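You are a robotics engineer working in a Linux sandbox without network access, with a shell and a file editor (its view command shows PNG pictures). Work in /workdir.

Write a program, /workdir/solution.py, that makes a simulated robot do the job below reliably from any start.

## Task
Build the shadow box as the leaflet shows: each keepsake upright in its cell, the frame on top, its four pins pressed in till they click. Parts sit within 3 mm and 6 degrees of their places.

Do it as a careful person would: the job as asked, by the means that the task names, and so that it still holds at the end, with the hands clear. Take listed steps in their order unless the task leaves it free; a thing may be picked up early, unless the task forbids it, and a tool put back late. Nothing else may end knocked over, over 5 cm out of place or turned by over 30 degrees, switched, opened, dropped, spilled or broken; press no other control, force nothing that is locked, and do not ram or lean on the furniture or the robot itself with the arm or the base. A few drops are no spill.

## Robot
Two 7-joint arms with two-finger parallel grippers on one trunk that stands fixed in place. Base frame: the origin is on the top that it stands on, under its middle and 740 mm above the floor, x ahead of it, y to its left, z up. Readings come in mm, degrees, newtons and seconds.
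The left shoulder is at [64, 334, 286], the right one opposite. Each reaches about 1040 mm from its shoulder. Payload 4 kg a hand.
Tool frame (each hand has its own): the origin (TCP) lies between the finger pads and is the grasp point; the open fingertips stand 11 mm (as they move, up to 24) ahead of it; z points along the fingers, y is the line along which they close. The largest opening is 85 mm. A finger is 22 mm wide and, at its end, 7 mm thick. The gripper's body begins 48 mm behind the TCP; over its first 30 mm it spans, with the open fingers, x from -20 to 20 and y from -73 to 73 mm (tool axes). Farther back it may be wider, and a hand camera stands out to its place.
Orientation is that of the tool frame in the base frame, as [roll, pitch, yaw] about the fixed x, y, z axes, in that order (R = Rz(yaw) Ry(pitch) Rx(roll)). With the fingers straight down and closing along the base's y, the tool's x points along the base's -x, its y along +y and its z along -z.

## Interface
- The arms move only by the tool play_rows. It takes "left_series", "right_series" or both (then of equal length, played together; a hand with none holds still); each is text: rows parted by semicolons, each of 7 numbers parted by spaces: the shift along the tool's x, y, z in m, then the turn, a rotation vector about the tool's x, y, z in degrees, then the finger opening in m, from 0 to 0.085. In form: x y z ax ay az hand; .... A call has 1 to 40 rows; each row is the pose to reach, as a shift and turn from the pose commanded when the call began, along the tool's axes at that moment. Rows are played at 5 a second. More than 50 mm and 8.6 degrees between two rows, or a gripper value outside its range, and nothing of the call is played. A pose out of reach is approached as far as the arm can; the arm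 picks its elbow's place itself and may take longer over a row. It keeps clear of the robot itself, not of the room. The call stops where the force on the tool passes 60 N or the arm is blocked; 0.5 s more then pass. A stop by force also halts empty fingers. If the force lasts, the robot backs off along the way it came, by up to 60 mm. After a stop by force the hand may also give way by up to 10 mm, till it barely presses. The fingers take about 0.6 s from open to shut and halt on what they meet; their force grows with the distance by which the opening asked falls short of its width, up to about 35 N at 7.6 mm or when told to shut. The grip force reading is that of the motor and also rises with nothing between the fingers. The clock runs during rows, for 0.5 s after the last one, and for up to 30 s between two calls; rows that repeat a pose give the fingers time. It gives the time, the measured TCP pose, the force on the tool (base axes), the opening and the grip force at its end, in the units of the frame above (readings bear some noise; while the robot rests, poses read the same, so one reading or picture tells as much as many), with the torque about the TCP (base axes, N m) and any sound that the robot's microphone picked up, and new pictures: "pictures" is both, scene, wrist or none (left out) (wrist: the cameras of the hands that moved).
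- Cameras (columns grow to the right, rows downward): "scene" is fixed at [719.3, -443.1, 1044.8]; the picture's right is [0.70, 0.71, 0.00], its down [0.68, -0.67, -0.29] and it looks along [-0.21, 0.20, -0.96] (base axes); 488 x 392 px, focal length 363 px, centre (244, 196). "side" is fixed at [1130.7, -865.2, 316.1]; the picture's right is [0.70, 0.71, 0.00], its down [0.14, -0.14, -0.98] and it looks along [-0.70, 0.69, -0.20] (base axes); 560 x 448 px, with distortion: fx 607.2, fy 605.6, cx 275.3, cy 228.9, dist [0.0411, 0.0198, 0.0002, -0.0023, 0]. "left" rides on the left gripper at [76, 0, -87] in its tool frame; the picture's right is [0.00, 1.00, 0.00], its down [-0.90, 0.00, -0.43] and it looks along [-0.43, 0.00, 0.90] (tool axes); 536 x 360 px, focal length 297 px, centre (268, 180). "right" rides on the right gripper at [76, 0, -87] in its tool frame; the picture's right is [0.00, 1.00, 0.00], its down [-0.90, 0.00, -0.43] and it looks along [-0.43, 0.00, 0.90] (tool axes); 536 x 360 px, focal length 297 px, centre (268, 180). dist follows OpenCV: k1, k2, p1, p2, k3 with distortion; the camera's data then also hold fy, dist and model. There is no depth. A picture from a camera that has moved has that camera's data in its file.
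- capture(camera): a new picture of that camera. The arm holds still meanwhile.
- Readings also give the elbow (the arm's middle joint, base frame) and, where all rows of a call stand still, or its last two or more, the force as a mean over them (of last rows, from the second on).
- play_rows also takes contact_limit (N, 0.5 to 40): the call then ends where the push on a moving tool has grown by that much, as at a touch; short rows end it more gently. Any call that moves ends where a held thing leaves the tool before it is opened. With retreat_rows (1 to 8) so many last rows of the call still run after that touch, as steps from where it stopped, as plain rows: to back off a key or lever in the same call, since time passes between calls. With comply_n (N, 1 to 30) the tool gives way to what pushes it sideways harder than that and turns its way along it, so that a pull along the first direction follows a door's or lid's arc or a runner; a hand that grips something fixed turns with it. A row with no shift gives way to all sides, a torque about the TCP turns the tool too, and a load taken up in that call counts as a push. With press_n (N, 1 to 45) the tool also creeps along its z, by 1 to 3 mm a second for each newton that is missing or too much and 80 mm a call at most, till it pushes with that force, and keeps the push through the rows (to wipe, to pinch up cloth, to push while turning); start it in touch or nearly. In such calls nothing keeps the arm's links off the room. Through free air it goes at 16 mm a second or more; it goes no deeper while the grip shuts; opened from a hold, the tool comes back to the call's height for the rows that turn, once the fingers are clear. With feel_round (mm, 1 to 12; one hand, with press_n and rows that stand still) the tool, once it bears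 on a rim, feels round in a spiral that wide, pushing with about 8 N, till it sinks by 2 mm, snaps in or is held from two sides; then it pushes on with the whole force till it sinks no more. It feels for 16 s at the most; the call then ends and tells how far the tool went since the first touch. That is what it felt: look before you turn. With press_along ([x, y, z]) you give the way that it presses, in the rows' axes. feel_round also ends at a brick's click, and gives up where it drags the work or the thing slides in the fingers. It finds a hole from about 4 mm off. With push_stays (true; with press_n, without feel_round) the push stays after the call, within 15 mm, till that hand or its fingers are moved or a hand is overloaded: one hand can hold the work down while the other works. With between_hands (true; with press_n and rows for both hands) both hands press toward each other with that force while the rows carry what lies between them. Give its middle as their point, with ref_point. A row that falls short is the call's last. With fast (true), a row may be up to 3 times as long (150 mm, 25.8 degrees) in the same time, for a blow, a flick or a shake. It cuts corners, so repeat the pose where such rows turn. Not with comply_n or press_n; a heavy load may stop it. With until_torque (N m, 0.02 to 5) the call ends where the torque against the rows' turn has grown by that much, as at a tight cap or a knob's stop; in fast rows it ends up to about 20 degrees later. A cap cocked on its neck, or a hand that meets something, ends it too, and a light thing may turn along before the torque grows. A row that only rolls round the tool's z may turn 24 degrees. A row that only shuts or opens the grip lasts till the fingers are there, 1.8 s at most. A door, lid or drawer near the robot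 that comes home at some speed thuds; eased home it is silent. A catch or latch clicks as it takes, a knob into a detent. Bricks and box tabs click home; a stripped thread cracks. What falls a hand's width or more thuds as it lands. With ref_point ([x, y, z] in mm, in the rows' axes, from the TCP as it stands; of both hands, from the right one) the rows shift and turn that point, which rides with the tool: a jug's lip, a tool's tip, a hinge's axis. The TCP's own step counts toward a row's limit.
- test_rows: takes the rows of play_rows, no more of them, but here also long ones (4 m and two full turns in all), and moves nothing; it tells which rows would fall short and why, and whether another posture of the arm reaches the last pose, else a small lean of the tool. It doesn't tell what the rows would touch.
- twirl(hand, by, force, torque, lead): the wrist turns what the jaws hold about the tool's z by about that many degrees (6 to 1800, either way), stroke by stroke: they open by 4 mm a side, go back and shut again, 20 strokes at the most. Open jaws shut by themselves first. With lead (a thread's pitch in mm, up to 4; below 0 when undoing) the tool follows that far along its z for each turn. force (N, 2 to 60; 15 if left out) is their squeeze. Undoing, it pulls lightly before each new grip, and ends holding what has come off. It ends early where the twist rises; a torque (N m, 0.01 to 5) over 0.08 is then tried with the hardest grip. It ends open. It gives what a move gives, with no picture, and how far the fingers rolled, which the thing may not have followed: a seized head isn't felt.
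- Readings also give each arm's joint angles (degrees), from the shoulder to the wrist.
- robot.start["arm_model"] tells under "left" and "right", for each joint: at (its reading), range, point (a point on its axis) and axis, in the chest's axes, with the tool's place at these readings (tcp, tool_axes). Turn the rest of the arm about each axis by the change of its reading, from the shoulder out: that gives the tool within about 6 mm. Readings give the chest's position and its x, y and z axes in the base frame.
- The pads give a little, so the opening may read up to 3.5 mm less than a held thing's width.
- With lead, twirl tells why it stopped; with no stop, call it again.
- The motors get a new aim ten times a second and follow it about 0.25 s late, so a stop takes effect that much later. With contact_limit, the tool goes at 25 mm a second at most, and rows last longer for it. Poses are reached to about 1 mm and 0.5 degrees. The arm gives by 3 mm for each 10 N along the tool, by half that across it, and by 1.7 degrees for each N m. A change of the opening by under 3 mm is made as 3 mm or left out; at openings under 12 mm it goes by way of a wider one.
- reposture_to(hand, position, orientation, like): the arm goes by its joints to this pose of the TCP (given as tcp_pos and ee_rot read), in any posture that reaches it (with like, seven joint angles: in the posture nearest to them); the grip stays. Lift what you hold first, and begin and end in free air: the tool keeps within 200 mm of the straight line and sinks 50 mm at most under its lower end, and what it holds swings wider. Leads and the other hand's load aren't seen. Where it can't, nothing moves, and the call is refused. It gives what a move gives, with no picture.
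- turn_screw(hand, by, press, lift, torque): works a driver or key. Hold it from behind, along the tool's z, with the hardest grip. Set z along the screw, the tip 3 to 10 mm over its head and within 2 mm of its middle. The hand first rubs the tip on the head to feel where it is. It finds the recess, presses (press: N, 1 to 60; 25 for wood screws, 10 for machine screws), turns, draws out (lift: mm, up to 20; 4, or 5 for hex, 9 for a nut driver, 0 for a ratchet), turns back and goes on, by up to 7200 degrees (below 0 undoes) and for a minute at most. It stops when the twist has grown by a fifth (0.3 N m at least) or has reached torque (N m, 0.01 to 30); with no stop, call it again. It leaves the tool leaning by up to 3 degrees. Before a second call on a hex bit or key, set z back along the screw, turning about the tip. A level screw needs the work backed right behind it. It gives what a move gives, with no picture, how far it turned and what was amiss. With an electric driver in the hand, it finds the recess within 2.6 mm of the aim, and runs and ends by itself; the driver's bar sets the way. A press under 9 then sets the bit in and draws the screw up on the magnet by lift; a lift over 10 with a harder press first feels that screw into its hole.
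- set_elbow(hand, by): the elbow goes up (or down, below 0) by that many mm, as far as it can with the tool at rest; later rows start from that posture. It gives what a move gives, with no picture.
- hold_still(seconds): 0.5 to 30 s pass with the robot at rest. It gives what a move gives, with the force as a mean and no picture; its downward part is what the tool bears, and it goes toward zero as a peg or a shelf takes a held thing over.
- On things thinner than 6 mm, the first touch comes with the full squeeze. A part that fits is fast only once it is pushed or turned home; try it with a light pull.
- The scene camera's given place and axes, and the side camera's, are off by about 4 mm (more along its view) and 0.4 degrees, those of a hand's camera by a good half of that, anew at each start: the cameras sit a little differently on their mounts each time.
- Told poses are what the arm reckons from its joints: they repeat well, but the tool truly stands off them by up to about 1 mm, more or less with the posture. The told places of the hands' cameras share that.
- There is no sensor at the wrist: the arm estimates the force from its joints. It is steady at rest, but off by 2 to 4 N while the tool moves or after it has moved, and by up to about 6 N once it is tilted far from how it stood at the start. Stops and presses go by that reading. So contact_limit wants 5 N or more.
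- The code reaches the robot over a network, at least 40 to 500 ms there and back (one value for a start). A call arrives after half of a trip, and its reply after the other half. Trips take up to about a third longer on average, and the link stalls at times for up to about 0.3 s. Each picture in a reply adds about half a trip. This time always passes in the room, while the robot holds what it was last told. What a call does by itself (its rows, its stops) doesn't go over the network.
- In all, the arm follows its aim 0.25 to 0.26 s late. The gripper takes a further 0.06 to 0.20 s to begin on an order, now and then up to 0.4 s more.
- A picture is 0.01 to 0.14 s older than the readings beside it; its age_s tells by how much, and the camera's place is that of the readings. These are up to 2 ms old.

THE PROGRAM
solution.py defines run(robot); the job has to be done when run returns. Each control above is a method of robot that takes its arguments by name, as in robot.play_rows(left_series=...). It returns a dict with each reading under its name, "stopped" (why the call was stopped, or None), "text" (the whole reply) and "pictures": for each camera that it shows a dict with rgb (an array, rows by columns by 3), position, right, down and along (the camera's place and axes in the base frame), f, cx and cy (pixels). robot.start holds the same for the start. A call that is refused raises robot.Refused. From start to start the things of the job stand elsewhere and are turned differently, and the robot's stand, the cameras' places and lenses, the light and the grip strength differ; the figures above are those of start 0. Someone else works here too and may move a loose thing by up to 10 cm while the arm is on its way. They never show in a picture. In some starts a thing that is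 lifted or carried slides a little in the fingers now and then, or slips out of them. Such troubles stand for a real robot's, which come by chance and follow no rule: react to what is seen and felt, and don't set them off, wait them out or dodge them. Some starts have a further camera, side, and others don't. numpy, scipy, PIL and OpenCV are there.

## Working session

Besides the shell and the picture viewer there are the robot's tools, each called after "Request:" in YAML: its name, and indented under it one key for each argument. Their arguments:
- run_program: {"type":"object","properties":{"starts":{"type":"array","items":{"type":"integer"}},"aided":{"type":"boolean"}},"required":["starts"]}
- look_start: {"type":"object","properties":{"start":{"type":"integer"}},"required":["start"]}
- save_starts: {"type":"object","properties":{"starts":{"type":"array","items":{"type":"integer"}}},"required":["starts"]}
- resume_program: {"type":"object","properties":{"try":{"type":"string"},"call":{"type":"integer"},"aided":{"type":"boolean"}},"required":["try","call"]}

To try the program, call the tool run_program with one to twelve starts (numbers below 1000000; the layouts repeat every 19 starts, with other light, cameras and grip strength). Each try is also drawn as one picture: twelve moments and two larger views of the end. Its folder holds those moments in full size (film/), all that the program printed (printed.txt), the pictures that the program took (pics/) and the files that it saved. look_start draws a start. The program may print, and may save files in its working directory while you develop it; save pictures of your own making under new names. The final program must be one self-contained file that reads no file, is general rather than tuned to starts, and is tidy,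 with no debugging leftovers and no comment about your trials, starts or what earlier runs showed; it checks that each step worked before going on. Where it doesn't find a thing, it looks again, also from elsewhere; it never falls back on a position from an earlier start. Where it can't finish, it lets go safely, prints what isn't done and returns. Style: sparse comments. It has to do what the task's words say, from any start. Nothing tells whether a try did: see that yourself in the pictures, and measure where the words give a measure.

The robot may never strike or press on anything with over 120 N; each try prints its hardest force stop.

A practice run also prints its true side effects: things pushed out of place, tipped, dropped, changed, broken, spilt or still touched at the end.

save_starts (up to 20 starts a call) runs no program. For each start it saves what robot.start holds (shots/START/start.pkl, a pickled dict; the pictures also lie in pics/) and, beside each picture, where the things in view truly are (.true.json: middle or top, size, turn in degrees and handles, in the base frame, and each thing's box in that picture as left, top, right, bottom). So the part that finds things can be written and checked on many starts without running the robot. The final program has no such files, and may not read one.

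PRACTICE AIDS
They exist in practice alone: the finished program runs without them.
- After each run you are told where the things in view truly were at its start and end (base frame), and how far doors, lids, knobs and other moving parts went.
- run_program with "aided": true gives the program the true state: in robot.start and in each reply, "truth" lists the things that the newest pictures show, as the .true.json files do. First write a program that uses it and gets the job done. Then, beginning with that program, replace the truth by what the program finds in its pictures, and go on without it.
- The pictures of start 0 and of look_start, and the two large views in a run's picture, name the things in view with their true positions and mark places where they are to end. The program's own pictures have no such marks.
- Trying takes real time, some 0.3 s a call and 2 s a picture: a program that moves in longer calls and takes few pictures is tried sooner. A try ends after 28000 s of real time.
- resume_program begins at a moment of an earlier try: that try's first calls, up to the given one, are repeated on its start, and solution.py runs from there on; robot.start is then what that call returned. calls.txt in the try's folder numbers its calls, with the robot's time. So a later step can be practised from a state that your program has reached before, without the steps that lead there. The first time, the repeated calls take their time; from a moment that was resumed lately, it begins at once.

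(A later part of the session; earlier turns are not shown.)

View /workdir/v/a.png

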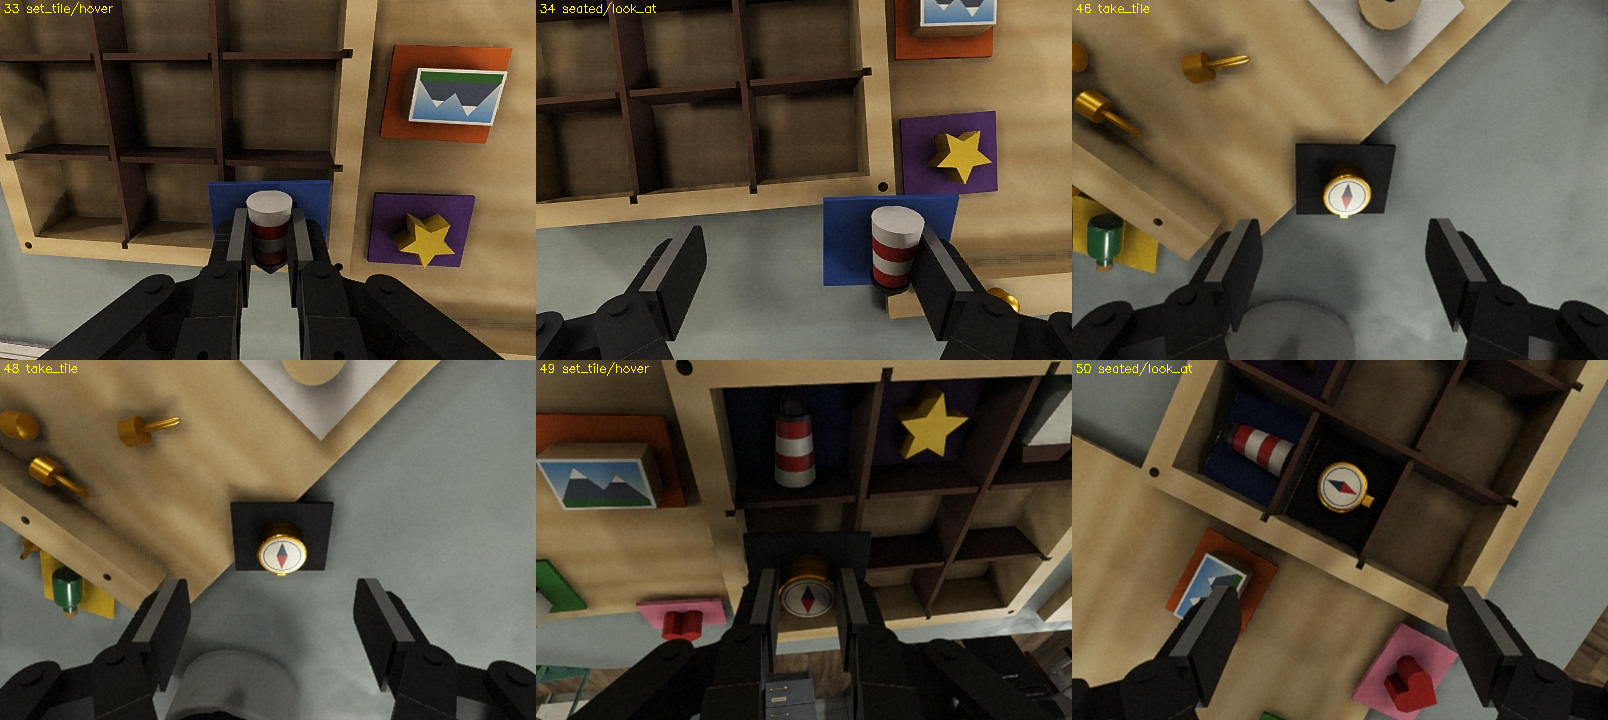

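```bash
cd /workdir && wc -l src/*.py && cat src/a_geometry.py src/b_arm.py
```

```text
  122 src/a_geometry.py
  175 src/b_arm.py
  263 src/c_vision.py
  321 src/d_parts.py
  251 src/e_bench.py
  421 src/f_job.py
 1553 total
"""Builds the shadow box: dividers, nine keepsake tiles, the glazed frame and its four pins.

Lengths are in mm, angles in degrees, poses are 4x4 matrices in the robot's base frame.
"""
import re
from collections import namedtuple
from functools import partial
from itertools import chain, product

import cv2
import numpy as np
from numpy.linalg import inv, norm
from scipy.ndimage import label, maximum_position
from scipy.spatial.transform import Rotation


class Setback(Exception):
    """Something went wrong that another try may mend."""


# ---------------------------------------------------------------- geometry

def pose(position=(0, 0, 0), axes=np.eye(3)):
    T = np.eye(4)
    T[:3, :3], T[:3, 3] = axes, position
    return T


def shift(x=0., y=0., z=0.):
    return pose((x, y, z))


def turn(x=0., y=0., z=0.):
    return pose(axes=Rotation.from_rotvec([x, y, z], degrees=True).as_matrix())


def step(v):
    return shift(*v[:3]) @ turn(*v[3:6])


def between(A, B):
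    """Shift and rotation vector that lead from pose A to pose B, in A's axes."""
    D = inv(A) @ B
    return np.r_[D[:3, 3], Rotation.from_matrix(D[:3, :3]).as_rotvec(degrees=True)]


def apply(T, points):
    return np.asarray(points, float) @ T[:3, :3].T + T[:3, 3]


def raised(T, by):
    return shift(z=by) @ T


def at_height(T, z):
    return raised(T, z - T[2, 3])


def flat(x, y, z, yaw):
    return shift(x, y, z) @ turn(z=yaw)


def yaw_of(T):
    return np.degrees(np.arctan2(T[1, 0] - T[0, 1], T[0, 0] + T[1, 1]))


def tilt_of(T):
    return np.degrees(np.arccos(np.clip(T[2, 2], -1, 1)))


def levelled(T, z):
    return flat(T[0, 3], T[1, 3], z, yaw_of(T))


def apart(A, B):
    return norm(A[:2, 3] - B[:2, 3])


def wrap(angle, period=360.):
    return (angle + period / 2) % period - period / 2


def unit(v):
    return v / np.maximum(norm(v, axis=-1, keepdims=True), 1e-9)


def rectangle(width, height, x=0., y=0.):
    return np.array([[-1, -1], [1, -1], [1, 1], [-1, 1]]) * [width / 2, height / 2] + [x, y]


def disc(radius, x=0., y=0., sides=16):
    a = np.arange(sides) * 2 * np.pi / sides
    return np.c_[x + radius * np.cos(a), y + radius * np.sin(a)]


def lifted(polygon, z):
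    return np.c_[polygon, np.full(len(polygon), z)]


def prism(polygon, low, high):
    return np.vstack([lifted(polygon, low), lifted(polygon, high)])


DOWN = np.diag([-1., 1., -1., 1.])


def pointing(yaw, lean=0.):
    """Fingers down, camera toward yaw + 180; a positive lean swings the fingers to the camera's side."""
    return turn(z=yaw) @ DOWN @ turn(y=lean)


def fingertip(opening):
    """How far the fingertips stand ahead of the TCP."""
    return 24.3 - 57.15 * (1 - np.sqrt(1 - ((opening - 12) / 114.3) ** 2))


def finger_corners(opening):
    """Points up the outer corners of both fingers, in the tool frame."""
    profile = ([(8, 7.5, 0)] + [(11, 7.5, up) for up in range(3, 38, 2)]
               + [(7, 13, up) for up in np.arange(6.5, 38, 2)] + [(15, 33, 42), (20, 33, 70)])
    return np.array([(a * x, b * (opening / 2 + y), fingertip(opening) - up)
                     for (x, y, up), a, b in product(profile, (1, -1), (1, -1))])


# ---------------------------------------------------------------- arms

WRIST = 309.5
HAND = np.array([[0, 30, -25, 22], [0, -30, -25, 22], [70, 0, -100, 34],
                 [0, 0, -80, 40], [0, 0, -140, 45], [0, 0, -220, 46], [0, 0, -WRIST, 56]])


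class Chain:
    """Kinematics of one arm, from the model that the robot gives at the start."""

    def __init__(self, start, side):
        model = start["arm_model"][side]
        chest = pose(start["chest position"], np.array(start["chest axes"]).T)
        self.zero = np.array(model["at"])
        self.low, self.high = np.array(model["range"]).T
        self.points = apply(chest, model["point"])
        self.axes = unit(np.array(model["axis"]) @ chest[:3, :3].T)
        self.tool = chest @ pose(model["tcp"], np.array(model["tool_axes"]).T)

    def forward(self, q):
        turns = Rotation.from_rotvec(self.axes * np.radians(q - self.zero)[:, None]).as_matrix()
        T, points, axes = np.eye(4), [], []
        for point, axis, R in zip(self.points, self.axes, turns):
            points.append(apply(T, point))
            axes.append(T[:3, :3] @ axis)
            T = T @ pose(point - R @ point, R)
        return T @ self.tool, np.array(points), np.array(axes)

    def bearing(self, T):
        wrist = apply(T, (0, 0, -WRIST)) - self.points[0]
        return np.degrees(np.arctan2(wrist[1], wrist[0]))

    def inverse(self, T, swivel=0.):
        """Joint angles with the elbow up and the third joint at swivel, or None."""
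        if not 240 < norm(apply(T, (0, 0, -WRIST)) - self.points[1]) < 734:
            return None
        q = np.array([self.bearing(T) * self.axes[0, 2], 30, swivel, 90, 0, 60, 0])
        q[6] = between(self.forward(q)[0], T)[5]
        free = [0, 1, 3, 4, 5, 6]
        for _ in range(40):
            here, points, axes = self.forward(q)
            error = np.r_[(T - here)[:3, 3] / 300, Rotation.from_matrix((T @ inv(here))[:3, :3]).as_rotvec()]
            if np.abs(error).max() < 2e-3:
                return wrap(q)
            J = np.c_[np.cross(axes, here[:3, 3] - points) / 300, axes].T[:, free]
            d = np.linalg.solve(J.T @ J + 1e-4 * np.eye(6), J.T @ error)
            q[free] += np.degrees(d) * min(1, 0.5 / np.abs(d).max())
        return None

    def strain(self, T):
        """0 for an easy pose, more near a joint's end or a singular wrist, inf out of reach."""
        q = self.inverse(T)
        if q is None or not (14 < q[3] < 141 and 2 < q[5] < 112 and abs(q[4]) < 110 and abs(q[6]) < 168):
            return np.inf
        return (max(0, q[3] - 130) + max(0, 35 - q[3]) / 2 + max(0, 20 - q[5])
                + max(0, abs(q[6]) - 150) / 2 + max(0, abs(q[4]) - 45) / 5) / 10


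class Arm:
    def __init__(self, robot, side):
        self.robot, self.side = robot, side
        self.chain = Chain(robot.start, side)
        self.read(robot.start)
        self.aim = self.at
        self.opening = min(85., self.width)
        self.mount = inv(self.at) @ camera_pose(robot.start["pictures"][side])
        self.correction = np.eye(4)
        self.gain = np.ones(3, np.float32)

    def read(self, reply):
        side = self.side
        self.reply = reply
        axes = Rotation.from_euler("xyz", reply[side + "_ee_rot"], degrees=True).as_matrix()
        self.at = pose(reply[side + "_tcp_pos"], axes)
        self.width = reply[side + "_grip_width"]
        self.force = np.array(reply[side + "_force"])
        self.moment = np.array(reply[side + "_moment"])
        self.q = np.array(reply[side + "_joint angles"])

    def rows(self, way):
        return {self.side + "_series": "; ".join(
            " ".join(f"{v:.6f}" for v in [*between(self.aim, T) / [1e3, 1e3, 1e3, 1, 1, 1], opening / 1e3])
            for T, opening in way)}

    def play(self, poses, opening=None, **options):
        """One row for each pose. True if the last one was reached."""
        self.opening = self.opening if opening is None else float(np.clip(opening, 0, 85))
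        for first in range(0, len(poses), 40):
            part = poses[first:first + 40]
            self.read(self.robot.play_rows(**self.rows([(T, self.opening) for T in part]), **options))
            stopped = self.reply["stopped"] or ""
            if "on the row's line" in stopped:
                row = int(re.search(r"row (\d+)", stopped).group(1))
                A, B = ([self.aim] + part)[row - 1:row + 1]
                way = between(A, B)
                self.aim = A @ step(way * (between(A, self.at)[:3] @ way[:3]) / max(way[:3] @ way[:3], 1e-3))
            elif stopped or "out of reach" in self.reply["text"]:
                self.aim = self.at
            else:
                self.aim = part[-1]
                continue
            return False
        return True

    def line(self, goal, start=None, stride=30., swing=7.):
        start = self.aim if start is None else start
        d = between(start, goal)
        n = max(1, int(np.ceil(max(norm(d[:3]) / stride, norm(d[3:]) / swing))))
        return [start @ step(d * k / n) for k in range(1, n + 1)]

    def move(self, goal, opening=None, stride=30., **options):
        return self.play(self.line(goal, stride=stride), opening, **options)

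    def through(self, goals, stride, swing, **options):
        way = []
        for goal in goals:
            way += self.line(goal, way[-1] if way else None, stride, swing)
        return self.play(way, **options)

    def grip(self, opening):
        self.play([self.aim] * 3, opening)
        return self.width

    def route(self, goal, height, start=None, q=None):
        """Up, across and down, turning the way that keeps the last joint in its range."""
        start, q = (self.aim, self.q) if start is None else (start, q)
        A, B = (at_height(T, max(height, T[2, 3])) for T in (start, goal))
        target = self.chain.inverse(goal)
        yaws = [yaw_of(T @ DOWN) for T in (A, B)]
        leans = [between(np.eye(4), T @ inv(pointing(yaw))) for T, yaw in zip((A, B), yaws)]
        spin = wrap(yaws[1] - yaws[0])
        if target is not None:
            sense = self.chain.axes[0, 2]
            expected = sense * (target[[0, 4, 6]].sum() - q[[0, 4, 6]].sum() + 0.7 * q[2])
            spin += 360 * round((expected - spin) / 360)
        n = int(np.ceil(max(1, norm((B - A)[:3, 3]) / 38, (abs(spin) + norm((leans[1] - leans[0])[3:])) / 8)))
        across = []
        for t in np.arange(1, n + 1) / n:
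            axes = turn(*(leans[0] * (1 - t) + leans[1] * t)[3:]) @ pointing(yaws[0] + spin * t)
            across.append(shift(*(A * (1 - t) + B * t)[:3, 3]) @ axes)
        up = self.line(A, start) if A[2, 3] > start[2, 3] + 1 else []
        return up + across + (self.line(goal, B) if B[2, 3] > goal[2, 3] + 1 else [])

    def travel(self, goal, height=0., opening=None, exactly=True):
        if not self.play(self.route(goal, height), opening) and (exactly or self.reply["stopped"]):
            raise Setback(self.reply["stopped"] or f"the {self.side} hand did not get where it was sent")
        self.aim = self.aim @ step(0.25 * between(self.aim, self.at))

    def reaches(self, goals, height, opening):
        """Asks the robot whether it can go to these poses in turn."""
        way, start, q = [], self.aim, self.q
        for goal in goals:
            way += self.route(goal, height, start, q)[-2::-4][::-1] + [goal]
            start, q = goal, self.chain.inverse(goal)
        text = self.robot.test_rows(**self.rows([(T, opening) for T in way[:40]]))["text"]
        log('  test_rows', text[:200]) if "every row is in reach" not in text else None
        return "every row is in reach" in text

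    def reposture(self, goal):
        q = self.chain.inverse(goal)
        angles = Rotation.from_matrix(goal[:3, :3]).as_euler("xyz", degrees=True)
        self.read(self.robot.reposture_to(hand=self.side, position=goal[:3, 3].tolist(),
                                          orientation=angles.tolist(), like=q.tolist()))
        self.aim = self.at if self.reply["stopped"] else goal

    def look(self):
        picture = self.robot.capture(camera=self.side)["pictures"][self.side]
        return View(picture, self)

    def camera_on(self, point, distance, axes, row=130):
        """Tool pose with these axes that shows the point in the given row of the picture."""
        seen = apply(self.mount, unit(np.array([0, (row - 180) / 297, 1])) * distance)
        return shift(*(np.asarray(point) - apply(axes, seen))) @ axes
```

```bash
cd /workdir && cat src/c_vision.py src/d_parts.py
```

```text
# ---------------------------------------------------------------- pictures

def camera_pose(picture):
    u, _, vt = np.linalg.svd(np.c_[picture["right"], picture["down"], picture["along"]])
    return pose(picture["position"], u @ vt)


def gripper_blocks(opening):
    """Convex blocks round the fingers, in the tool frame."""
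    tip, gap = fingertip(opening), opening / 2
    blocks = []
    for s in (1, -1):
        blocks.append(prism(rectangle(24, 9, 0, s * (gap + 3.5)), tip - 39, tip + 0.5))
        blocks.append(np.vstack([lifted(rectangle(17, 12, 0, s * (gap + 7)), tip - 17),
                                 lifted(rectangle(30, 26, 0, s * (gap + 15)), tip - 45)]))
        blocks.append(np.vstack([lifted(rectangle(41, 18, 0, s * (gap + 6)), tip - 38),
                                 lifted(rectangle(41, 70, 0, s * 40), -62)]))
    return blocks


class View:
    def __init__(self, picture, arm):
        self.rgb = picture["rgb"].astype(np.float32)
        self.f = picture["f"]
        self.centre = np.array([picture["cx"], picture["cy"]]) - 0.5
        self.told = camera_pose(picture)
        self.arm = arm
        self.free = np.zeros(self.rgb.shape[:2], np.uint8)
        self.free[3:-3, 3:-3] = 1
        self.tool = self.told @ inv(arm.mount)
        for block in gripper_blocks(arm.width):
            self.hide(apply(self.tool, block))

    @property
    def pose(self):
        return self.told @ self.arm.correction

    @property
    def gain(self):
        return self.arm.gain

    def colours(self, points):
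        """Balanced colours at the points, and which of them are in sight."""
        uv = self.project(points)[None]
        return sample(self.rgb, uv)[0] * self.gain, sample(self.free, uv, cv2.INTER_NEAREST)[0] > 0

    def project(self, points):
        p = apply(inv(self.pose), points)
        return self.centre + self.f * p[..., :2] / np.maximum(p[..., 2:], 1)

    def point_at(self, uv, z):
        """Where the ray through a pixel meets the level z."""
        eye, ray = self.pose[:3, 3], self.pose[:3, :3] @ np.r_[(uv - self.centre) / self.f, 1]
        return eye + ray * (z - eye[2]) / min(ray[2], -0.05)

    def hull(self, points):
        return cv2.convexHull(np.round(self.project(points)).clip(-9999, 9999).astype(np.int32))

    def hide(self, points, mask=None, margin=3):
        mask = self.free if mask is None else mask
        hull = self.hull(points)
        cv2.fillConvexPoly(mask, hull, 0)
        cv2.polylines(mask, [hull], True, 0, 2 * margin + 1)

    def overhead(self, image, grid, z):
        """The image as it would lie on the level z, and where it is known."""
        uv = self.project(np.dstack([grid, np.full(grid.shape[:2], z)]))
        return sample(image, uv), sample(self.free, uv, cv2.INTER_NEAREST) > 0


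def sample(image, uv, how=cv2.INTER_LINEAR):
    if not uv.size:
        return np.zeros(uv.shape[:2] + image.shape[2:], image.dtype)
    uv = uv.astype(np.float32)
    return cv2.remap(image, uv[..., 0], uv[..., 1], how)


def alike(rgb, colour, spread=1.):
    """1 for the same colour, falling toward 0 sooner with hue than with brightness."""
    d = np.log(np.maximum(rgb, 0) + 12) - np.log(np.float32(colour) + 12)
    level = d.mean(-1, keepdims=True)
    return np.exp(-(((d - level) ** 2).sum(-1) / 0.15 ** 2 + level[..., 0] ** 2 / 0.45 ** 2) / (2 * spread ** 2))


def inside(polygon, spacing=1., margin=0.7):
    grid = np.array(list(product(np.arange(-30, 30.1, spacing), repeat=2)))
    return grid[[cv2.pointPolygonTest(np.float32(polygon), tuple(p), True) > margin for p in grid]]


def edges_of(polygon, z, spacing, outward=1, margin=0.):
    """Rows of point, tangent and outward normal along the sides of an anticlockwise polygon."""
    rows = []
    for a, b in zip(polygon, np.roll(polygon, -1, 0)):
        length, (tx, ty) = norm(b - a), unit(b - a)
        n = max(1, int((length - 2 * margin) / spacing))
        for s in margin + (np.arange(n) + 0.5) / n * (length - 2 * margin):
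            rows.append([a[0] + tx * s, a[1] + ty * s, z, tx, ty, 0, outward * ty, -outward * tx, 0])
    return np.array(rows)


def facing(edges, eye):
    """Whether the upright face below each edge shows from the eye."""
    return ((eye - edges[:, :3]) * edges[:, 6:]).sum(1) > 0


def sighted(points, block, eye):
    """The points as an eye that looks at the block sees them, in mm at the block's distance."""
    ahead = block.mean(0) - eye
    right = unit(np.cross(ahead, [0.3, 0.9, 0.1]))
    p = (points - eye) @ np.c_[right, np.cross(unit(ahead), right), unit(ahead)]
    return np.float32(norm(ahead) * p[:, :2] / np.maximum(p[:, 2:], 1))


def beside(edges, block, eye):
    """Those edges that do not overlap the block as the eye sees them."""
    hull = cv2.convexHull(sighted(block, block, eye))
    return edges[[cv2.pointPolygonTest(hull, p.tolist(), True) < -0.8 for p in sighted(edges[:, :3], block, eye)]]


def silhouette(block, eye, spacing=2.5):
    """The outline of a convex block as the eye sees it, in rows like those of edges_of."""
    corners = block[cv2.convexHull(sighted(block, block, eye), returnPoints=False)[:, 0]]
    rows = []
    for a, b in zip(corners, np.roll(corners, -1, 0)):
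        normal = unit(np.cross(b - a, a - eye))
        normal *= np.sign(normal @ (a - block.mean(0)))
        n = int(norm(np.cross(b - a, unit(a - eye))) / spacing + 0.7)
        n = max(n, 3) if n else 0
        rows += [[*(a + (b - a) * (k + 1) / (n + 1)), *unit(b - a), *normal] for k in range(n)]
    return np.reshape(rows, (-1, 9))


class Marks:
    """Where one picture shows the edges of a part, searched across each edge near pose T."""

    def __init__(self, view, part, T, reach):
        self.view = view
        edges = part.outline(apply(inv(T), view.pose[:3, 3]), reach)
        free = view.free.copy()
        for block in part.blocks:
            view.hide(apply(T, block), free, 2)
        uv = view.project(apply(T, edges[:, :3]))
        along, outward = (view.project(apply(T, edges[:, :3] + 0.1 * edges[:, k:k + 3])) - uv for k in (3, 6))
        along = unit(along)
        across = along[:, ::-1] * [1, -1]
        across *= np.sign((across * outward).sum(1))[:, None]
        ends = uv[:, None] + across[:, None] * np.array([-1, 0, 1])[:, None] * min(reach, 3)
        seen = sample(free, ends, cv2.INTER_NEAREST).all(1)
        self.points, uv, along, self.across = edges[seen, :3], uv[seen], along[seen], across[seen]
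        self.uv, self.strength = uv, np.zeros(len(uv))
        if not len(uv):
            return
        offsets = np.arange(-reach - 2.5, reach + 1.01, 0.25)
        line = uv[:, None] + offsets[:, None] * self.across[:, None]
        profile = sum(sample(view.rgb, line + s * along[:, None], cv2.INTER_CUBIC) for s in (-1, 0, 1)) / 3
        profile *= view.gain
        drop, offsets = part.edge(profile[:, :-12], profile[:, 6:-6], profile[:, 12:]), offsets[9:-3]
        drop *= sample(free, line, cv2.INTER_NEAREST)[:, 9:-3]
        best = (drop * (1 - 0.3 * (offsets / reach) ** 2))[:, 1:-1].argmax(1) + 1
        a, b, c = (drop[np.arange(len(uv)), best + k] for k in (-1, 0, 1))
        found = offsets[best] + 0.25 * np.clip((a - c) / np.minimum(2 * (a - 2 * b + c), -1e-6), -1, 1)
        self.uv = uv + found[:, None] * self.across
        self.strength = np.clip(b / part.contrast - 0.5, 0, 1)

    def errors(self, T):
        """Misfit in pixels, and its slopes for a step of the part and for a step of the camera."""
        M = inv(self.view.pose) @ T
        p = apply(M, self.points)
        error = ((self.view.project(apply(T, self.points)) - self.uv) * self.across).sum(1)
        slope = np.c_[self.across, -(self.across * p[:, :2]).sum(1) / p[:, 2]] * self.view.f / p[:, 2:]
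        own = slope @ M[:3, :3]
        return (error, np.c_[own, np.radians(np.cross(self.points, own))],
                -np.c_[slope, np.radians(np.cross(p, slope))])


PIXEL_NOISE = 0.5


def robust(error, strength, reach):
    return strength / (1 + (error / (0.25 * reach)) ** 2) / PIXEL_NOISE ** 2


class Fit:
    """Pose of a part that best matches its edges in the views; slack is how far each axis may give."""

    def __init__(self, part, views, guess, slack, reaches=(8, 4, 2, 2)):
        T, stiffness = guess, np.diag(1 / np.square(slack))
        for reach in reaches:
            marks = [Marks(view, part, T, reach) for view in views]
            strength = np.concatenate([m.strength for m in marks])
            for _ in range(4):
                error, J = (np.concatenate(x) for x in zip(*(m.errors(T)[:2] for m in marks)))
                weighted = J.T * robust(error, strength, reach)
                H = weighted @ J + stiffness
                T = T @ step(np.linalg.solve(H, stiffness @ between(T, guess) - weighted @ error))
        self.pose, self.marks = T, marks
        self.points = np.concatenate([m.points for m in marks])
        self.matched = strength * (np.abs(error) < 0.8)
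        self.count = self.matched.sum()
        self.share = self.count / max(len(error), 1)
        self.doubt = np.sqrt(np.diag(inv(H)))

    def share_where(self, chosen):
        return self.matched[chosen].sum() / max(chosen.sum(), 3)


def calibrate(arm, part, views, T):
    """Finds how the hand camera really sits, from views of one part that stands level."""
    slack = np.r_[20, 20, 0.5, 0.02, 0.02, 5, 3, 3, 3, 0.4, 0.4, 0.4, [0.3, 0.3, 0.3, 0.04, 0.04, 0.04] * len(views)]
    stiffness, guess = np.diag(1 / slack ** 2), T
    for reach in (8, 4, 2, 2):
        marks = [Marks(view, part, T, reach) for view in views]
        for _ in range(4):
            H, g = stiffness.copy(), np.zeros(len(slack))
            g[:12] = stiffness[:12, :12] @ np.r_[between(T, guess), between(arm.correction, np.eye(4))]
            for k, m in enumerate(marks):
                error, of_part, of_camera = m.errors(T)
                J = np.zeros((len(error), len(slack)))
                J[:, :6], J[:, 6:12], J[:, 12 + 6 * k:18 + 6 * k] = of_part, of_camera, of_camera
                weighted = J.T * robust(error, m.strength, reach)
                H += weighted @ J
                g -= weighted @ error
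            d = np.linalg.solve(H, g)
            T, arm.correction = T @ step(d[:6]), arm.correction @ step(d[6:12])
    return T


def area_grid(box, size):
    x0, x1, y0, y1 = box
    return np.dstack(np.meshgrid(np.arange(x0, x1, size), np.arange(y0, y1, size)))


def search(part, views, box, z, size, yaws, keep=3):
    """Level poses in the box at which the part's outline lies best on edges of its tone."""
    grid = area_grid(box, size)
    edges = part.outline(np.array([0, 0, 1e4]), 8)
    total, known = np.zeros(grid.shape, np.float32), np.zeros(grid.shape[:2], np.float32)
    for view in views:
        tone, seen = view.overhead(part.tone(view.rgb * view.gain), grid, z)
        tone = cv2.GaussianBlur(tone, (0, 0), 0.8)
        slope = np.dstack([cv2.Sobel(tone, cv2.CV_32F, *d, scale=0.25) for d in ((1, 0), (0, 1))])
        seen = cv2.erode(seen.astype(np.uint8), np.ones((3, 3)))
        total += slope / (norm(slope, axis=2, keepdims=True) + part.contrast) * seen[..., None]
        known += seen
    total /= np.maximum(known, 1)[..., None]
    half = int(norm(edges[:, :2], axis=1).max() / size) + 2
    best, best_yaw = np.full(known.shape, -1.), np.zeros(known.shape)
    for yaw in yaws:
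        R = turn(z=yaw)
        column, row = (np.round(apply(R, edges[:, :3])[:, :2] / size).astype(int) + half).T
        kernel = np.zeros((2 * half + 1, 2 * half + 1, 2), np.float32)
        np.add.at(kernel, (row, column), -apply(R, edges[:, 6:])[:, :2] / len(edges))
        score = sum(cv2.filter2D(total[..., k], -1, kernel[..., k], borderType=cv2.BORDER_CONSTANT) for k in (0, 1))
        best_yaw[score > best] = yaw
        best = np.maximum(best, score)
    found = []
    for _ in range(keep):
        row, column = np.unravel_index(best.argmax(), best.shape)
        found.append(flat(*grid[row, column], z, best_yaw[row, column]))
        cv2.circle(best, (int(column), int(row)), int(12 / size), -1, -1)
    return found


# ---------------------------------------------------------------- the kit

RIM = 36.
FLOOR = 6.
HOLES = rectangle(186, 162)
GROOVE_X, GROOVE_Y = 29.5, 25.5
LONG, SHORT, RACK_TOP = 181, 157, 30.
BENCH = (40, 960, -460, 160)
WALL = 32.
BOARD_TOP, BAR_TOP = 8., 31.
CELLS = [shift(x, y, FLOOR + 2.5 - RIM) for y in (51, 0, -51) for x in (-59, 0, 59)]
SLIDES = [shift(x, 0, 18 + z) @ turn(y=a) @ shift(z=-18) for x, z, a in product((0, -5, 5), (0, 5), (0, -12, 12))]
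Grasp = namedtuple("Grasp", "pose width cost")


class Part:
    """The tone falls across the outline, going outward; blocks hide what lies behind them.

    Between the fingers, the pose may be off by about give, or as far as one of the slides.
    """
    contrast, blocks, give, slides = 14., [], None, []

    def edge(self, deep, inner, outer):
        return self.tone(inner) - self.tone(outer)

    def in_hand(self, view, held):
        fit = Fit(self, [view], view.tool @ held, self.give)
        for slide in self.slides if fit.share < 0.75 else ():
            other = Fit(self, [view], view.tool @ slide @ held, self.give)
            fit = other if other.count > 1.15 * fit.count else fit
        return fit


class Painted(Part):
    contrast, colour, probes = 10., None, []

    def tone(self, rgb):
        return 60 * alike(rgb, self.colour, 1.3)

    def edge(self, deep, inner, outer):
        return norm(inner - outer, axis=-1) * np.minimum(1, 1.5 * alike(deep, self.colour, 1.5))

    def likeness(self, views, T):
        """How well the part's colours lie where this pose puts them."""
        scores = []
        for view, (paint, points) in product(views, self.probes):
            colours, seen = view.colours(apply(T, points))
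            if seen.mean() > 0.3:
                scores.append(alike(colours[seen], paint, 1.5).mean())
        return np.mean(scores) if scores else 0.


class Case(Part):
    """Origin in the middle of the rim's top."""
    rim = np.vstack([edges_of(rectangle(198, 174), 0, 4, 1, 3), edges_of(rectangle(174, 150), 0, 4, -1, 3)])
    holes = np.vstack([edges_of(disc(2.25, x, y, 12), 0, 9, -1) for x, y in HOLES])
    colour = (198, 163, 110)

    def outline(self, eye, reach):
        rim = self.rim[~facing(self.rim, eye) | (eye[2] > 1e3)]
        return np.vstack([rim, self.holes]) if reach < 4 else rim

    def tone(self, rgb):
        return rgb @ np.float32([1, 0, -0.35])

    def balance(self, views, T):
        """Factors on red, green and blue that give the rim its true colour."""
        points = apply(T, edges_of(rectangle(189, 165), 0, 4, 1, 12)[:, :3])
        colours = np.vstack([colours[seen] for colours, seen in (view.colours(points) for view in views)])
        return np.float32(self.colour / np.median(colours, 0))


class Divider(Part):
    """Origin in the middle of the top edge; shows is how much of its height can be seen."""
    give = [3, .7, .1, .1, .05, .4]

    def __init__(self, length, shows=26.):
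        self.bodies = [np.vstack([prism(rectangle(length, 3), -shows, -2.5), lifted(rectangle(length - 5, 3), 0)])]

    def outline(self, eye, reach):
        return silhouette(self.bodies[0], eye, 4)

    def tone(self, rgb):
        return -np.minimum(rgb[..., 1], 120)


def standing_dividers(view, box):
    """Length and pose of each divider whose face shows in a slanted view."""
    strip, found, lines = Divider(140, 18), [], []
    for guess in search(strip, [view], box, RACK_TOP, 1.5, range(-90, 90, 2), 40):
        if any(abs(between(T, guess)[1]) < 7 and apart(T, guess) < 100 for T in lines):
            continue
        lines.append(guess)
        fit = max((Fit(strip, [view], guess @ shift(y=y), [1, 10, .1, .1, .1, 3]) for y in (-6, 0, 6)),
                  key=lambda f: f.count)
        s = np.arange(-160, 160, 0.5)
        green = sample(view.rgb[..., 1], view.project(apply(fit.pose, np.c_[s, 0 * s, 0 * s - 5]))[None])[0]
        dark = np.uint8(green < np.median(green[np.abs(s) < 60]) + 25)
        runs = label(cv2.morphologyEx(dark[None], cv2.MORPH_CLOSE, np.ones((1, 21)))[0])[0]
        span = s[(runs == runs[len(s) // 2]) & (runs > 0)]
        for length in (LONG, SHORT):
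            if fit.share > 0.6 and abs(len(span) / 2 - length) < 8:
                whole = Fit(Divider(length, 18), [view], fit.pose @ shift(span.mean()), [3, 2, .1, .1, .1, 1], (4, 2, 2))
                if whole.share > 0.7 and all(apart(whole.pose, T) > 10 for _, T in found):
                    found.append((length, whole.pose))
    return found


class Tile(Painted):
    """Origin in the middle of the plate's top, y toward the top of the keepsake.

    Each hold gives the way the jaws close (0 along x, 90 along y), the grip's middle in x and y,
    the keepsake's width there and the fingertips' height over the plate. The first is the firmest.
    """
    bodies = [prism(rectangle(54, 46), -2.5, 0)]
    give, slides = [2, 2, 1.5, 3, 3, 3], SLIDES

    def __init__(self, name, colour, height, holds, shape, faces):
        self.name, self.colour, self.height = name, colour, height
        self.grasps = []
        for (rank, (way, x, y, width, tip)), flip, lean in product(enumerate(holds), (0, 180), range(-40, 41, 10)):
            over = max(tip, 2.5 + 8 * abs(np.sin(np.radians(lean))))
            G = shift(x, y, over) @ pointing(90 + way + flip, lean) @ shift(z=-fingertip(width))
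            self.grasps.append(Grasp(G, width, rank + (lean / 20) ** 2))
        self.shape = np.array(shape, float)
        self.blocks = [prism(self.shape, 0, height)]
        self.probes = [(paint, lifted(inside(polygon), z)) for paint, z, polygon in faces]

    def outline(self, eye, reach):
        return silhouette(self.bodies[0], eye)

    def match(self, views, guess, slack, reaches=(8, 4, 2, 2)):
        fit = Fit(self, views, guess, slack, reaches)
        ways = [(self.likeness(views, T), T) for T in (fit.pose, fit.pose @ turn(z=180))]
        fit.likeness, fit.pose = max(ways, key=lambda way: way[0])
        fit.score = fit.likeness * min(fit.share, fit.count / (30 * len(views)))
        return fit

    def spot(self, view, box, levels, size, slack):
        """Best match in the box, starting from level poses at the given heights."""
        guesses = [T for z in levels for T in search(self, [view], box, z, size, range(0, 180, 6), 2)]
        return max((self.match([view], T @ turn(z=a), slack) for T in guesses for a in (0, 90)), key=lambda f: f.score)


def fall(cell, grasp, width):
    """How far above the floor a tile must be let go for the opened fingers to stay clear of the walls."""
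    corners = apply(grasp, finger_corners(width + 4))
    over_wall = apply(cell, corners[(np.abs(corners[:, :2]) > [27.2, 23.2]).any(1)])
    tops = np.where((np.abs(over_wall[:, :2]) > [86, 74]).any(1), 0, WALL - RIM)
    return max(0, (tops - over_wall[:, 2]).max() + 0.5)


class Board(Part):
    """The board that the tiles come on, with the bar for the pins; origin in the middle of its top."""
    body = prism(rectangle(250, 284), -BOARD_TOP, 0)
    tone = Case.tone

    def outline(self, eye, reach):
        return silhouette(self.body, eye, 6)


class Frame(Painted):
    """Origin in the middle of the top face. Under the rails, a lip of 3 mm fits into the case."""
    colour, give = (88, 50, 33), [2, 2, 1, 2, 2, 1]
    rails = [(0, 79, 198, 16), (0, -79, 198, 16), (91, 0, 16, 174), (-91, 0, 16, 174)]
    bodies = [prism(rectangle(width, height, x, y), -12, 0) for x, y, width, height in rails]
    holes = np.vstack([edges_of(disc(2.65, x, y, 12), 0, 9, -1) for x, y in HOLES])

    def __init__(self):
        self.grasps = [Grasp(turn(z=90 * k) @ shift(0, 91 if k % 2 else 79, -8) @ turn(z=flip) @ shift(-12)
                             @ pointing(0, 18) @ shift(z=-fingertip(16)), 16, k % 2)
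                       for k, flip in product(range(4), (0, 180))]
        self.probes = [(self.colour, side) for side in np.array_split(edges_of(rectangle(183, 159), 0, 4)[:, :3], 8)]

    def outline(self, eye, reach):
        edges = silhouette(np.vstack(self.bodies), eye, 4)
        return np.vstack([edges, self.holes]) if reach < 4 else edges

    def match(self, view, guess, slack):
        fit = Fit(self, [view], guess, slack)
        fit.score = fit.share * self.likeness([view], fit.pose) * min(1, fit.count / 80)
        return fit

    def spot(self, view, box, levels):
        guesses = [T for z in levels for T in search(self, [view], box, z, 3., range(0, 180, 2))]
        return max((self.match(view, T, [6, 6, 3, 1, 1, 4]) for T in guesses), key=lambda f: f.score)


class Hole(Painted):
    """One of the frame's holes."""
    colour = Frame.colour

    def outline(self, eye, reach):
        return edges_of(disc(2.65), 0, 9, -1)


def lathed(*rings):
    return np.vstack([lifted(disc(radius, sides=20), z) for radius, z in rings])


class Pin(Part):
    """Origin under the middle of the head, z toward its dome. Of a standing pin only the head shows."""
    contrast, give, slides = 5., [1, .4, .5, 1, 2, .1], SLIDES
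    head = lathed((6.5, 0), (6.5, 9.5), (5.2, 11), (2.5, 12))
    shaft = lathed((1.9, 0), (1.9, -16), (1.3, -18), (0.5, -19))

    def __init__(self, standing):
        self.standing = standing
        self.bodies = [self.head] if standing else [self.head, self.shaft]

    def outline(self, eye, reach):
        head = silhouette(self.head, eye, 1.5)
        if self.standing:
            return head
        return np.vstack([beside(head, self.shaft, eye), beside(silhouette(self.shaft, eye, 0.8), self.head, eye)])

    def tone(self, rgb):
        return np.minimum(0.55 * rgb[..., 1] - rgb[..., 2], 18)

    def overlap(self, view, brass, T):
        """How well the pin at this pose covers the brass that shows round it."""
        drawn, near = np.zeros((2, *brass.shape), np.uint8)
        for body in self.bodies:
            cv2.fillConvexPoly(drawn, np.int32(16 * cv2.convexHull(np.float32(view.project(apply(T, body))))), 1, shift=4)
        cv2.fillConvexPoly(near, view.hull(T[:3, 3] + prism(disc(20), -6, 6)), 1)
        return (drawn & brass).sum() / max(((drawn & view.free) | (near & brass)).sum(), 1)


def pin_grasps(standing, inserting):
    """Grasps in the axes of a pin. One that lies is inserted from a grasp that leans toward its tip."""
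    def fingers(along, across, yaw, lean, width):
        clearance = 0.4 + 8 * abs(np.sin(np.radians(lean)))
        tips = shift(0, 0, clearance + 1.1) if standing else inv(lying((0, 0, 6.5), 0)) @ shift(along, across, clearance)
        return tips @ pointing(yaw, lean) @ shift(z=-fingertip(width))

    if standing:
        return [Grasp(fingers(0, 0, yaw, lean, 13), 13, abs(lean) / 15) for yaw, lean in product(range(0, 360, 30), (0, -10, -20, 10))]
    if inserting:
        return [Grasp(fingers(along, 0, 0, -15, 13), 13, abs(along) / 3) for along in (0, -2, 2, 4)]
    leans = (0, 10, -10, 20, -20)
    return ([Grasp(fingers(along, 0, yaw, lean, 13), 13, abs(along) / 4 + abs(lean) / 10)
             for along, yaw, lean in product((0, 4, -4, 8, -8), (0, 180), leans)]
            + [Grasp(fingers(9, across, yaw, lean, 31), 31, 3 + abs(across) / 4 + abs(lean) / 10)
               for across, yaw, lean in product((0, 4, -4, 6, -6), (90, 270), leans)])


def heading_of(pin):
    return np.degrees(np.arctan2(-pin[1, 2], -pin[0, 2]))


def lying(point, heading):
    """Pose of a pin with the middle of its head at the point and its tip toward the heading; x is up."""
    return flat(*point, heading) @ turn(y=-90) @ shift(z=-5.5)


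def brass_in(view):
    brass = np.uint8(LYING.tone(view.rgb * view.gain) > 6)
    return cv2.morphologyEx(brass, cv2.MORPH_CLOSE, np.ones((3, 3))) & view.free


def pins_in(view, box, level):
    """Fits of the pins that show in the box, the best first; level gives the height of what is under a point."""
    brass = brass_in(view)
    depth = cv2.distanceTransform(brass, cv2.DIST_L2, 5)
    blobs, count = label(brass)
    found = []
    for row, column in maximum_position(cv2.GaussianBlur(depth, (0, 0), 1.5), blobs, range(1, count + 1)):
        uv = np.array([column, row])
        low, high = view.point_at(uv, level(view.point_at(uv, 12)) + 6.5), view.point_at(uv, BAR_TOP + 6)
        radius = depth[row, column] * apply(inv(view.pose), low)[2] / view.f
        if not (2.8 < radius < 11 and box[0] < low[0] < box[1] and box[2] < low[1] < box[3]):
            continue
        guess = max((lying(low, heading) for heading in range(0, 360, 15)), key=lambda T: LYING.overlap(view, brass, T))
        ways, fits = [(LYING, guess, [.3, 3, 3, 10, 1, .1])], []
        if abs(level(high) - BAR_TOP) < 1:
            ways.append((STANDING, shift(*high[:2], BAR_TOP), [3, 3, .3, .1, .1, .1]))
        for pin, T, slack in ways:
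            fit = Fit(pin, [view], T, slack, (4, 3, 2, 2))
            fit.part, fit.score = pin, pin.overlap(view, brass, fit.pose)
            fits.append(fit)
        found.append(max(fits, key=lambda f: f.score))
    return sorted((fit for fit in found if fit.score > 0.4), key=lambda f: -f.score)


def star_point(k):
    a = np.radians(90 + 72 * k + np.array([-25, 0, 25]))
    return np.c_[np.cos(a), np.sin(a)] * [[8], [15], [8]]


WHITE, RED, BLACK = (185, 172, 158), (135, 32, 28), (22, 19, 17)
TILES = [
    Tile("lighthouse", (34, 48, 90), 19.5, [(0, 0, -3, 19, 3), (90, 0, -0.3, 39.5, 4)], [(-9.5, -20), (9.5, -20), (7.7, 10), (0, 19.5), (-7.7, 10)],
         [(WHITE, 18.5, rectangle(8, 6, 0, -16.5)), (RED, 18, rectangle(8, 6, 0, -9.5)),
          (WHITE, 17.3, rectangle(8, 6, 0, -2.4)), (RED, 16.7, rectangle(8, 6, 0, 5)),
          (BLACK, 14, rectangle(5, 6, 0, 13))]),
    Tile("star", (84, 51, 94), 15.5, [(0, 0, 3, 28.5, 7), (90, 0, 1.4, 27.1, 7)], [star_point(k)[1] for k in range(5)],
         [((205, 160, 40), 15.5, star_point(k)) for k in range(5)]),
    Tile("boat", (31, 79, 72), 16.5, [(0, 0, -6, 25.6, 8), (90, -1.5, 0.4, 33.3, 8)], [(-9, -16.3), (9, -16.3), (12.8, -8), (-2.8, 17), (-12.8, -8)],
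         [(WHITE, 16.5, [(-10, -8), (11, -8), (-2.8, 17)]), ((58, 35, 23), 16.5, rectangle(18, 8, 0, -12))]),
    Tile("compass", (31, 29, 26), 14.5, [(0, 0, 0, 26, 6), (90, 0, 2.5, 31, 3.5)], np.vstack([disc(13), rectangle(6, 5, 0, 15.5)]),
         [((205, 192, 165), 14.5, rectangle(4, 9, -6, 0)), ((205, 192, 165), 14.5, rectangle(4, 9, 6, 0)),
          ((150, 28, 24), 14.5, [(-2.8, 0.3), (2.8, 0.3), (0, 8)]), ((105, 63, 7), 10, rectangle(5, 5, 0, 15.7)),
          ((32, 40, 62), 14.5, [(2.8, -0.3), (-2.8, -0.3), (0, -8)])]),
    Tile("heart", (195, 103, 116), 16.5, [(0, 0, 3, 26, 8), (90, 0, -1, 26, 8)],
         [(0, -14), (13, 2), (12, 9), (7, 12), (-7, 12), (-12, 9), (-13, 2)],
         [((165, 42, 38), 16.5, polygon) for polygon in (disc(3, 9, 8), disc(3, -9, 8), [(0, -14), (4, -8), (-4, -8)])]),
    Tile("bottle", (161, 122, 29), 18.5, [(0, 0, -4, 18, 3), (90, 0, -0.5, 39, 4)], [(-9, -20), (9, -20), (9, 4), (4.3, 19), (-4.3, 19), (-9, 4)],
         [((42, 76, 46), 17, rectangle(10, 20, 0, -8)), ((131, 88, 47), 13, rectangle(6, 4.5, 0, 16.5)),
          ((42, 76, 46), 17, rectangle(10, 5, 0, -16))]),
    Tile("house", (42, 73, 30), 17.5, [(0, 0, 1, 26, 8), (90, 0, 0.3, 30.7, 8)], [(-10, -15), (10, -15), (13, 3), (0, 15.7), (-13, 3)],
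         [(RED, 17.5, [(-13, 3), (13, 3), (0, 15.7)]), (WHITE, 17.5, rectangle(20, 7, 0, -0.5)),
          ((40, 56, 106), 17.5, rectangle(5.5, 11, 0, -9.5))]),
    Tile("photo", (142, 59, 21), 15.5, [(90, 0, 0, 24, 7), (0, 0, 0, 38, 7)], rectangle(38, 24),
         [((50, 78, 40), 15.5, rectangle(34, 4, 0, -8.7)), ((85, 112, 140), 15.5, rectangle(18, 4.5, 7, 8)),
          ((58, 60, 66), 15.5, rectangle(22, 5, 0, -4.5))]),
    Tile("spool", (190, 172, 158), 21.5, [(0, 0, 0, 24, 8), (90, 0, 0, 24, 10)], disc(12),
         [((205, 172, 123), 21.5, disc(4.5, x, y)) for x, y in disc(7, sides=4)]),
]
CASE, BOARD, FRAME, HOLE, LYING, STANDING = Case(), Board(), Frame(), Hole(), Pin(False), Pin(True)
```

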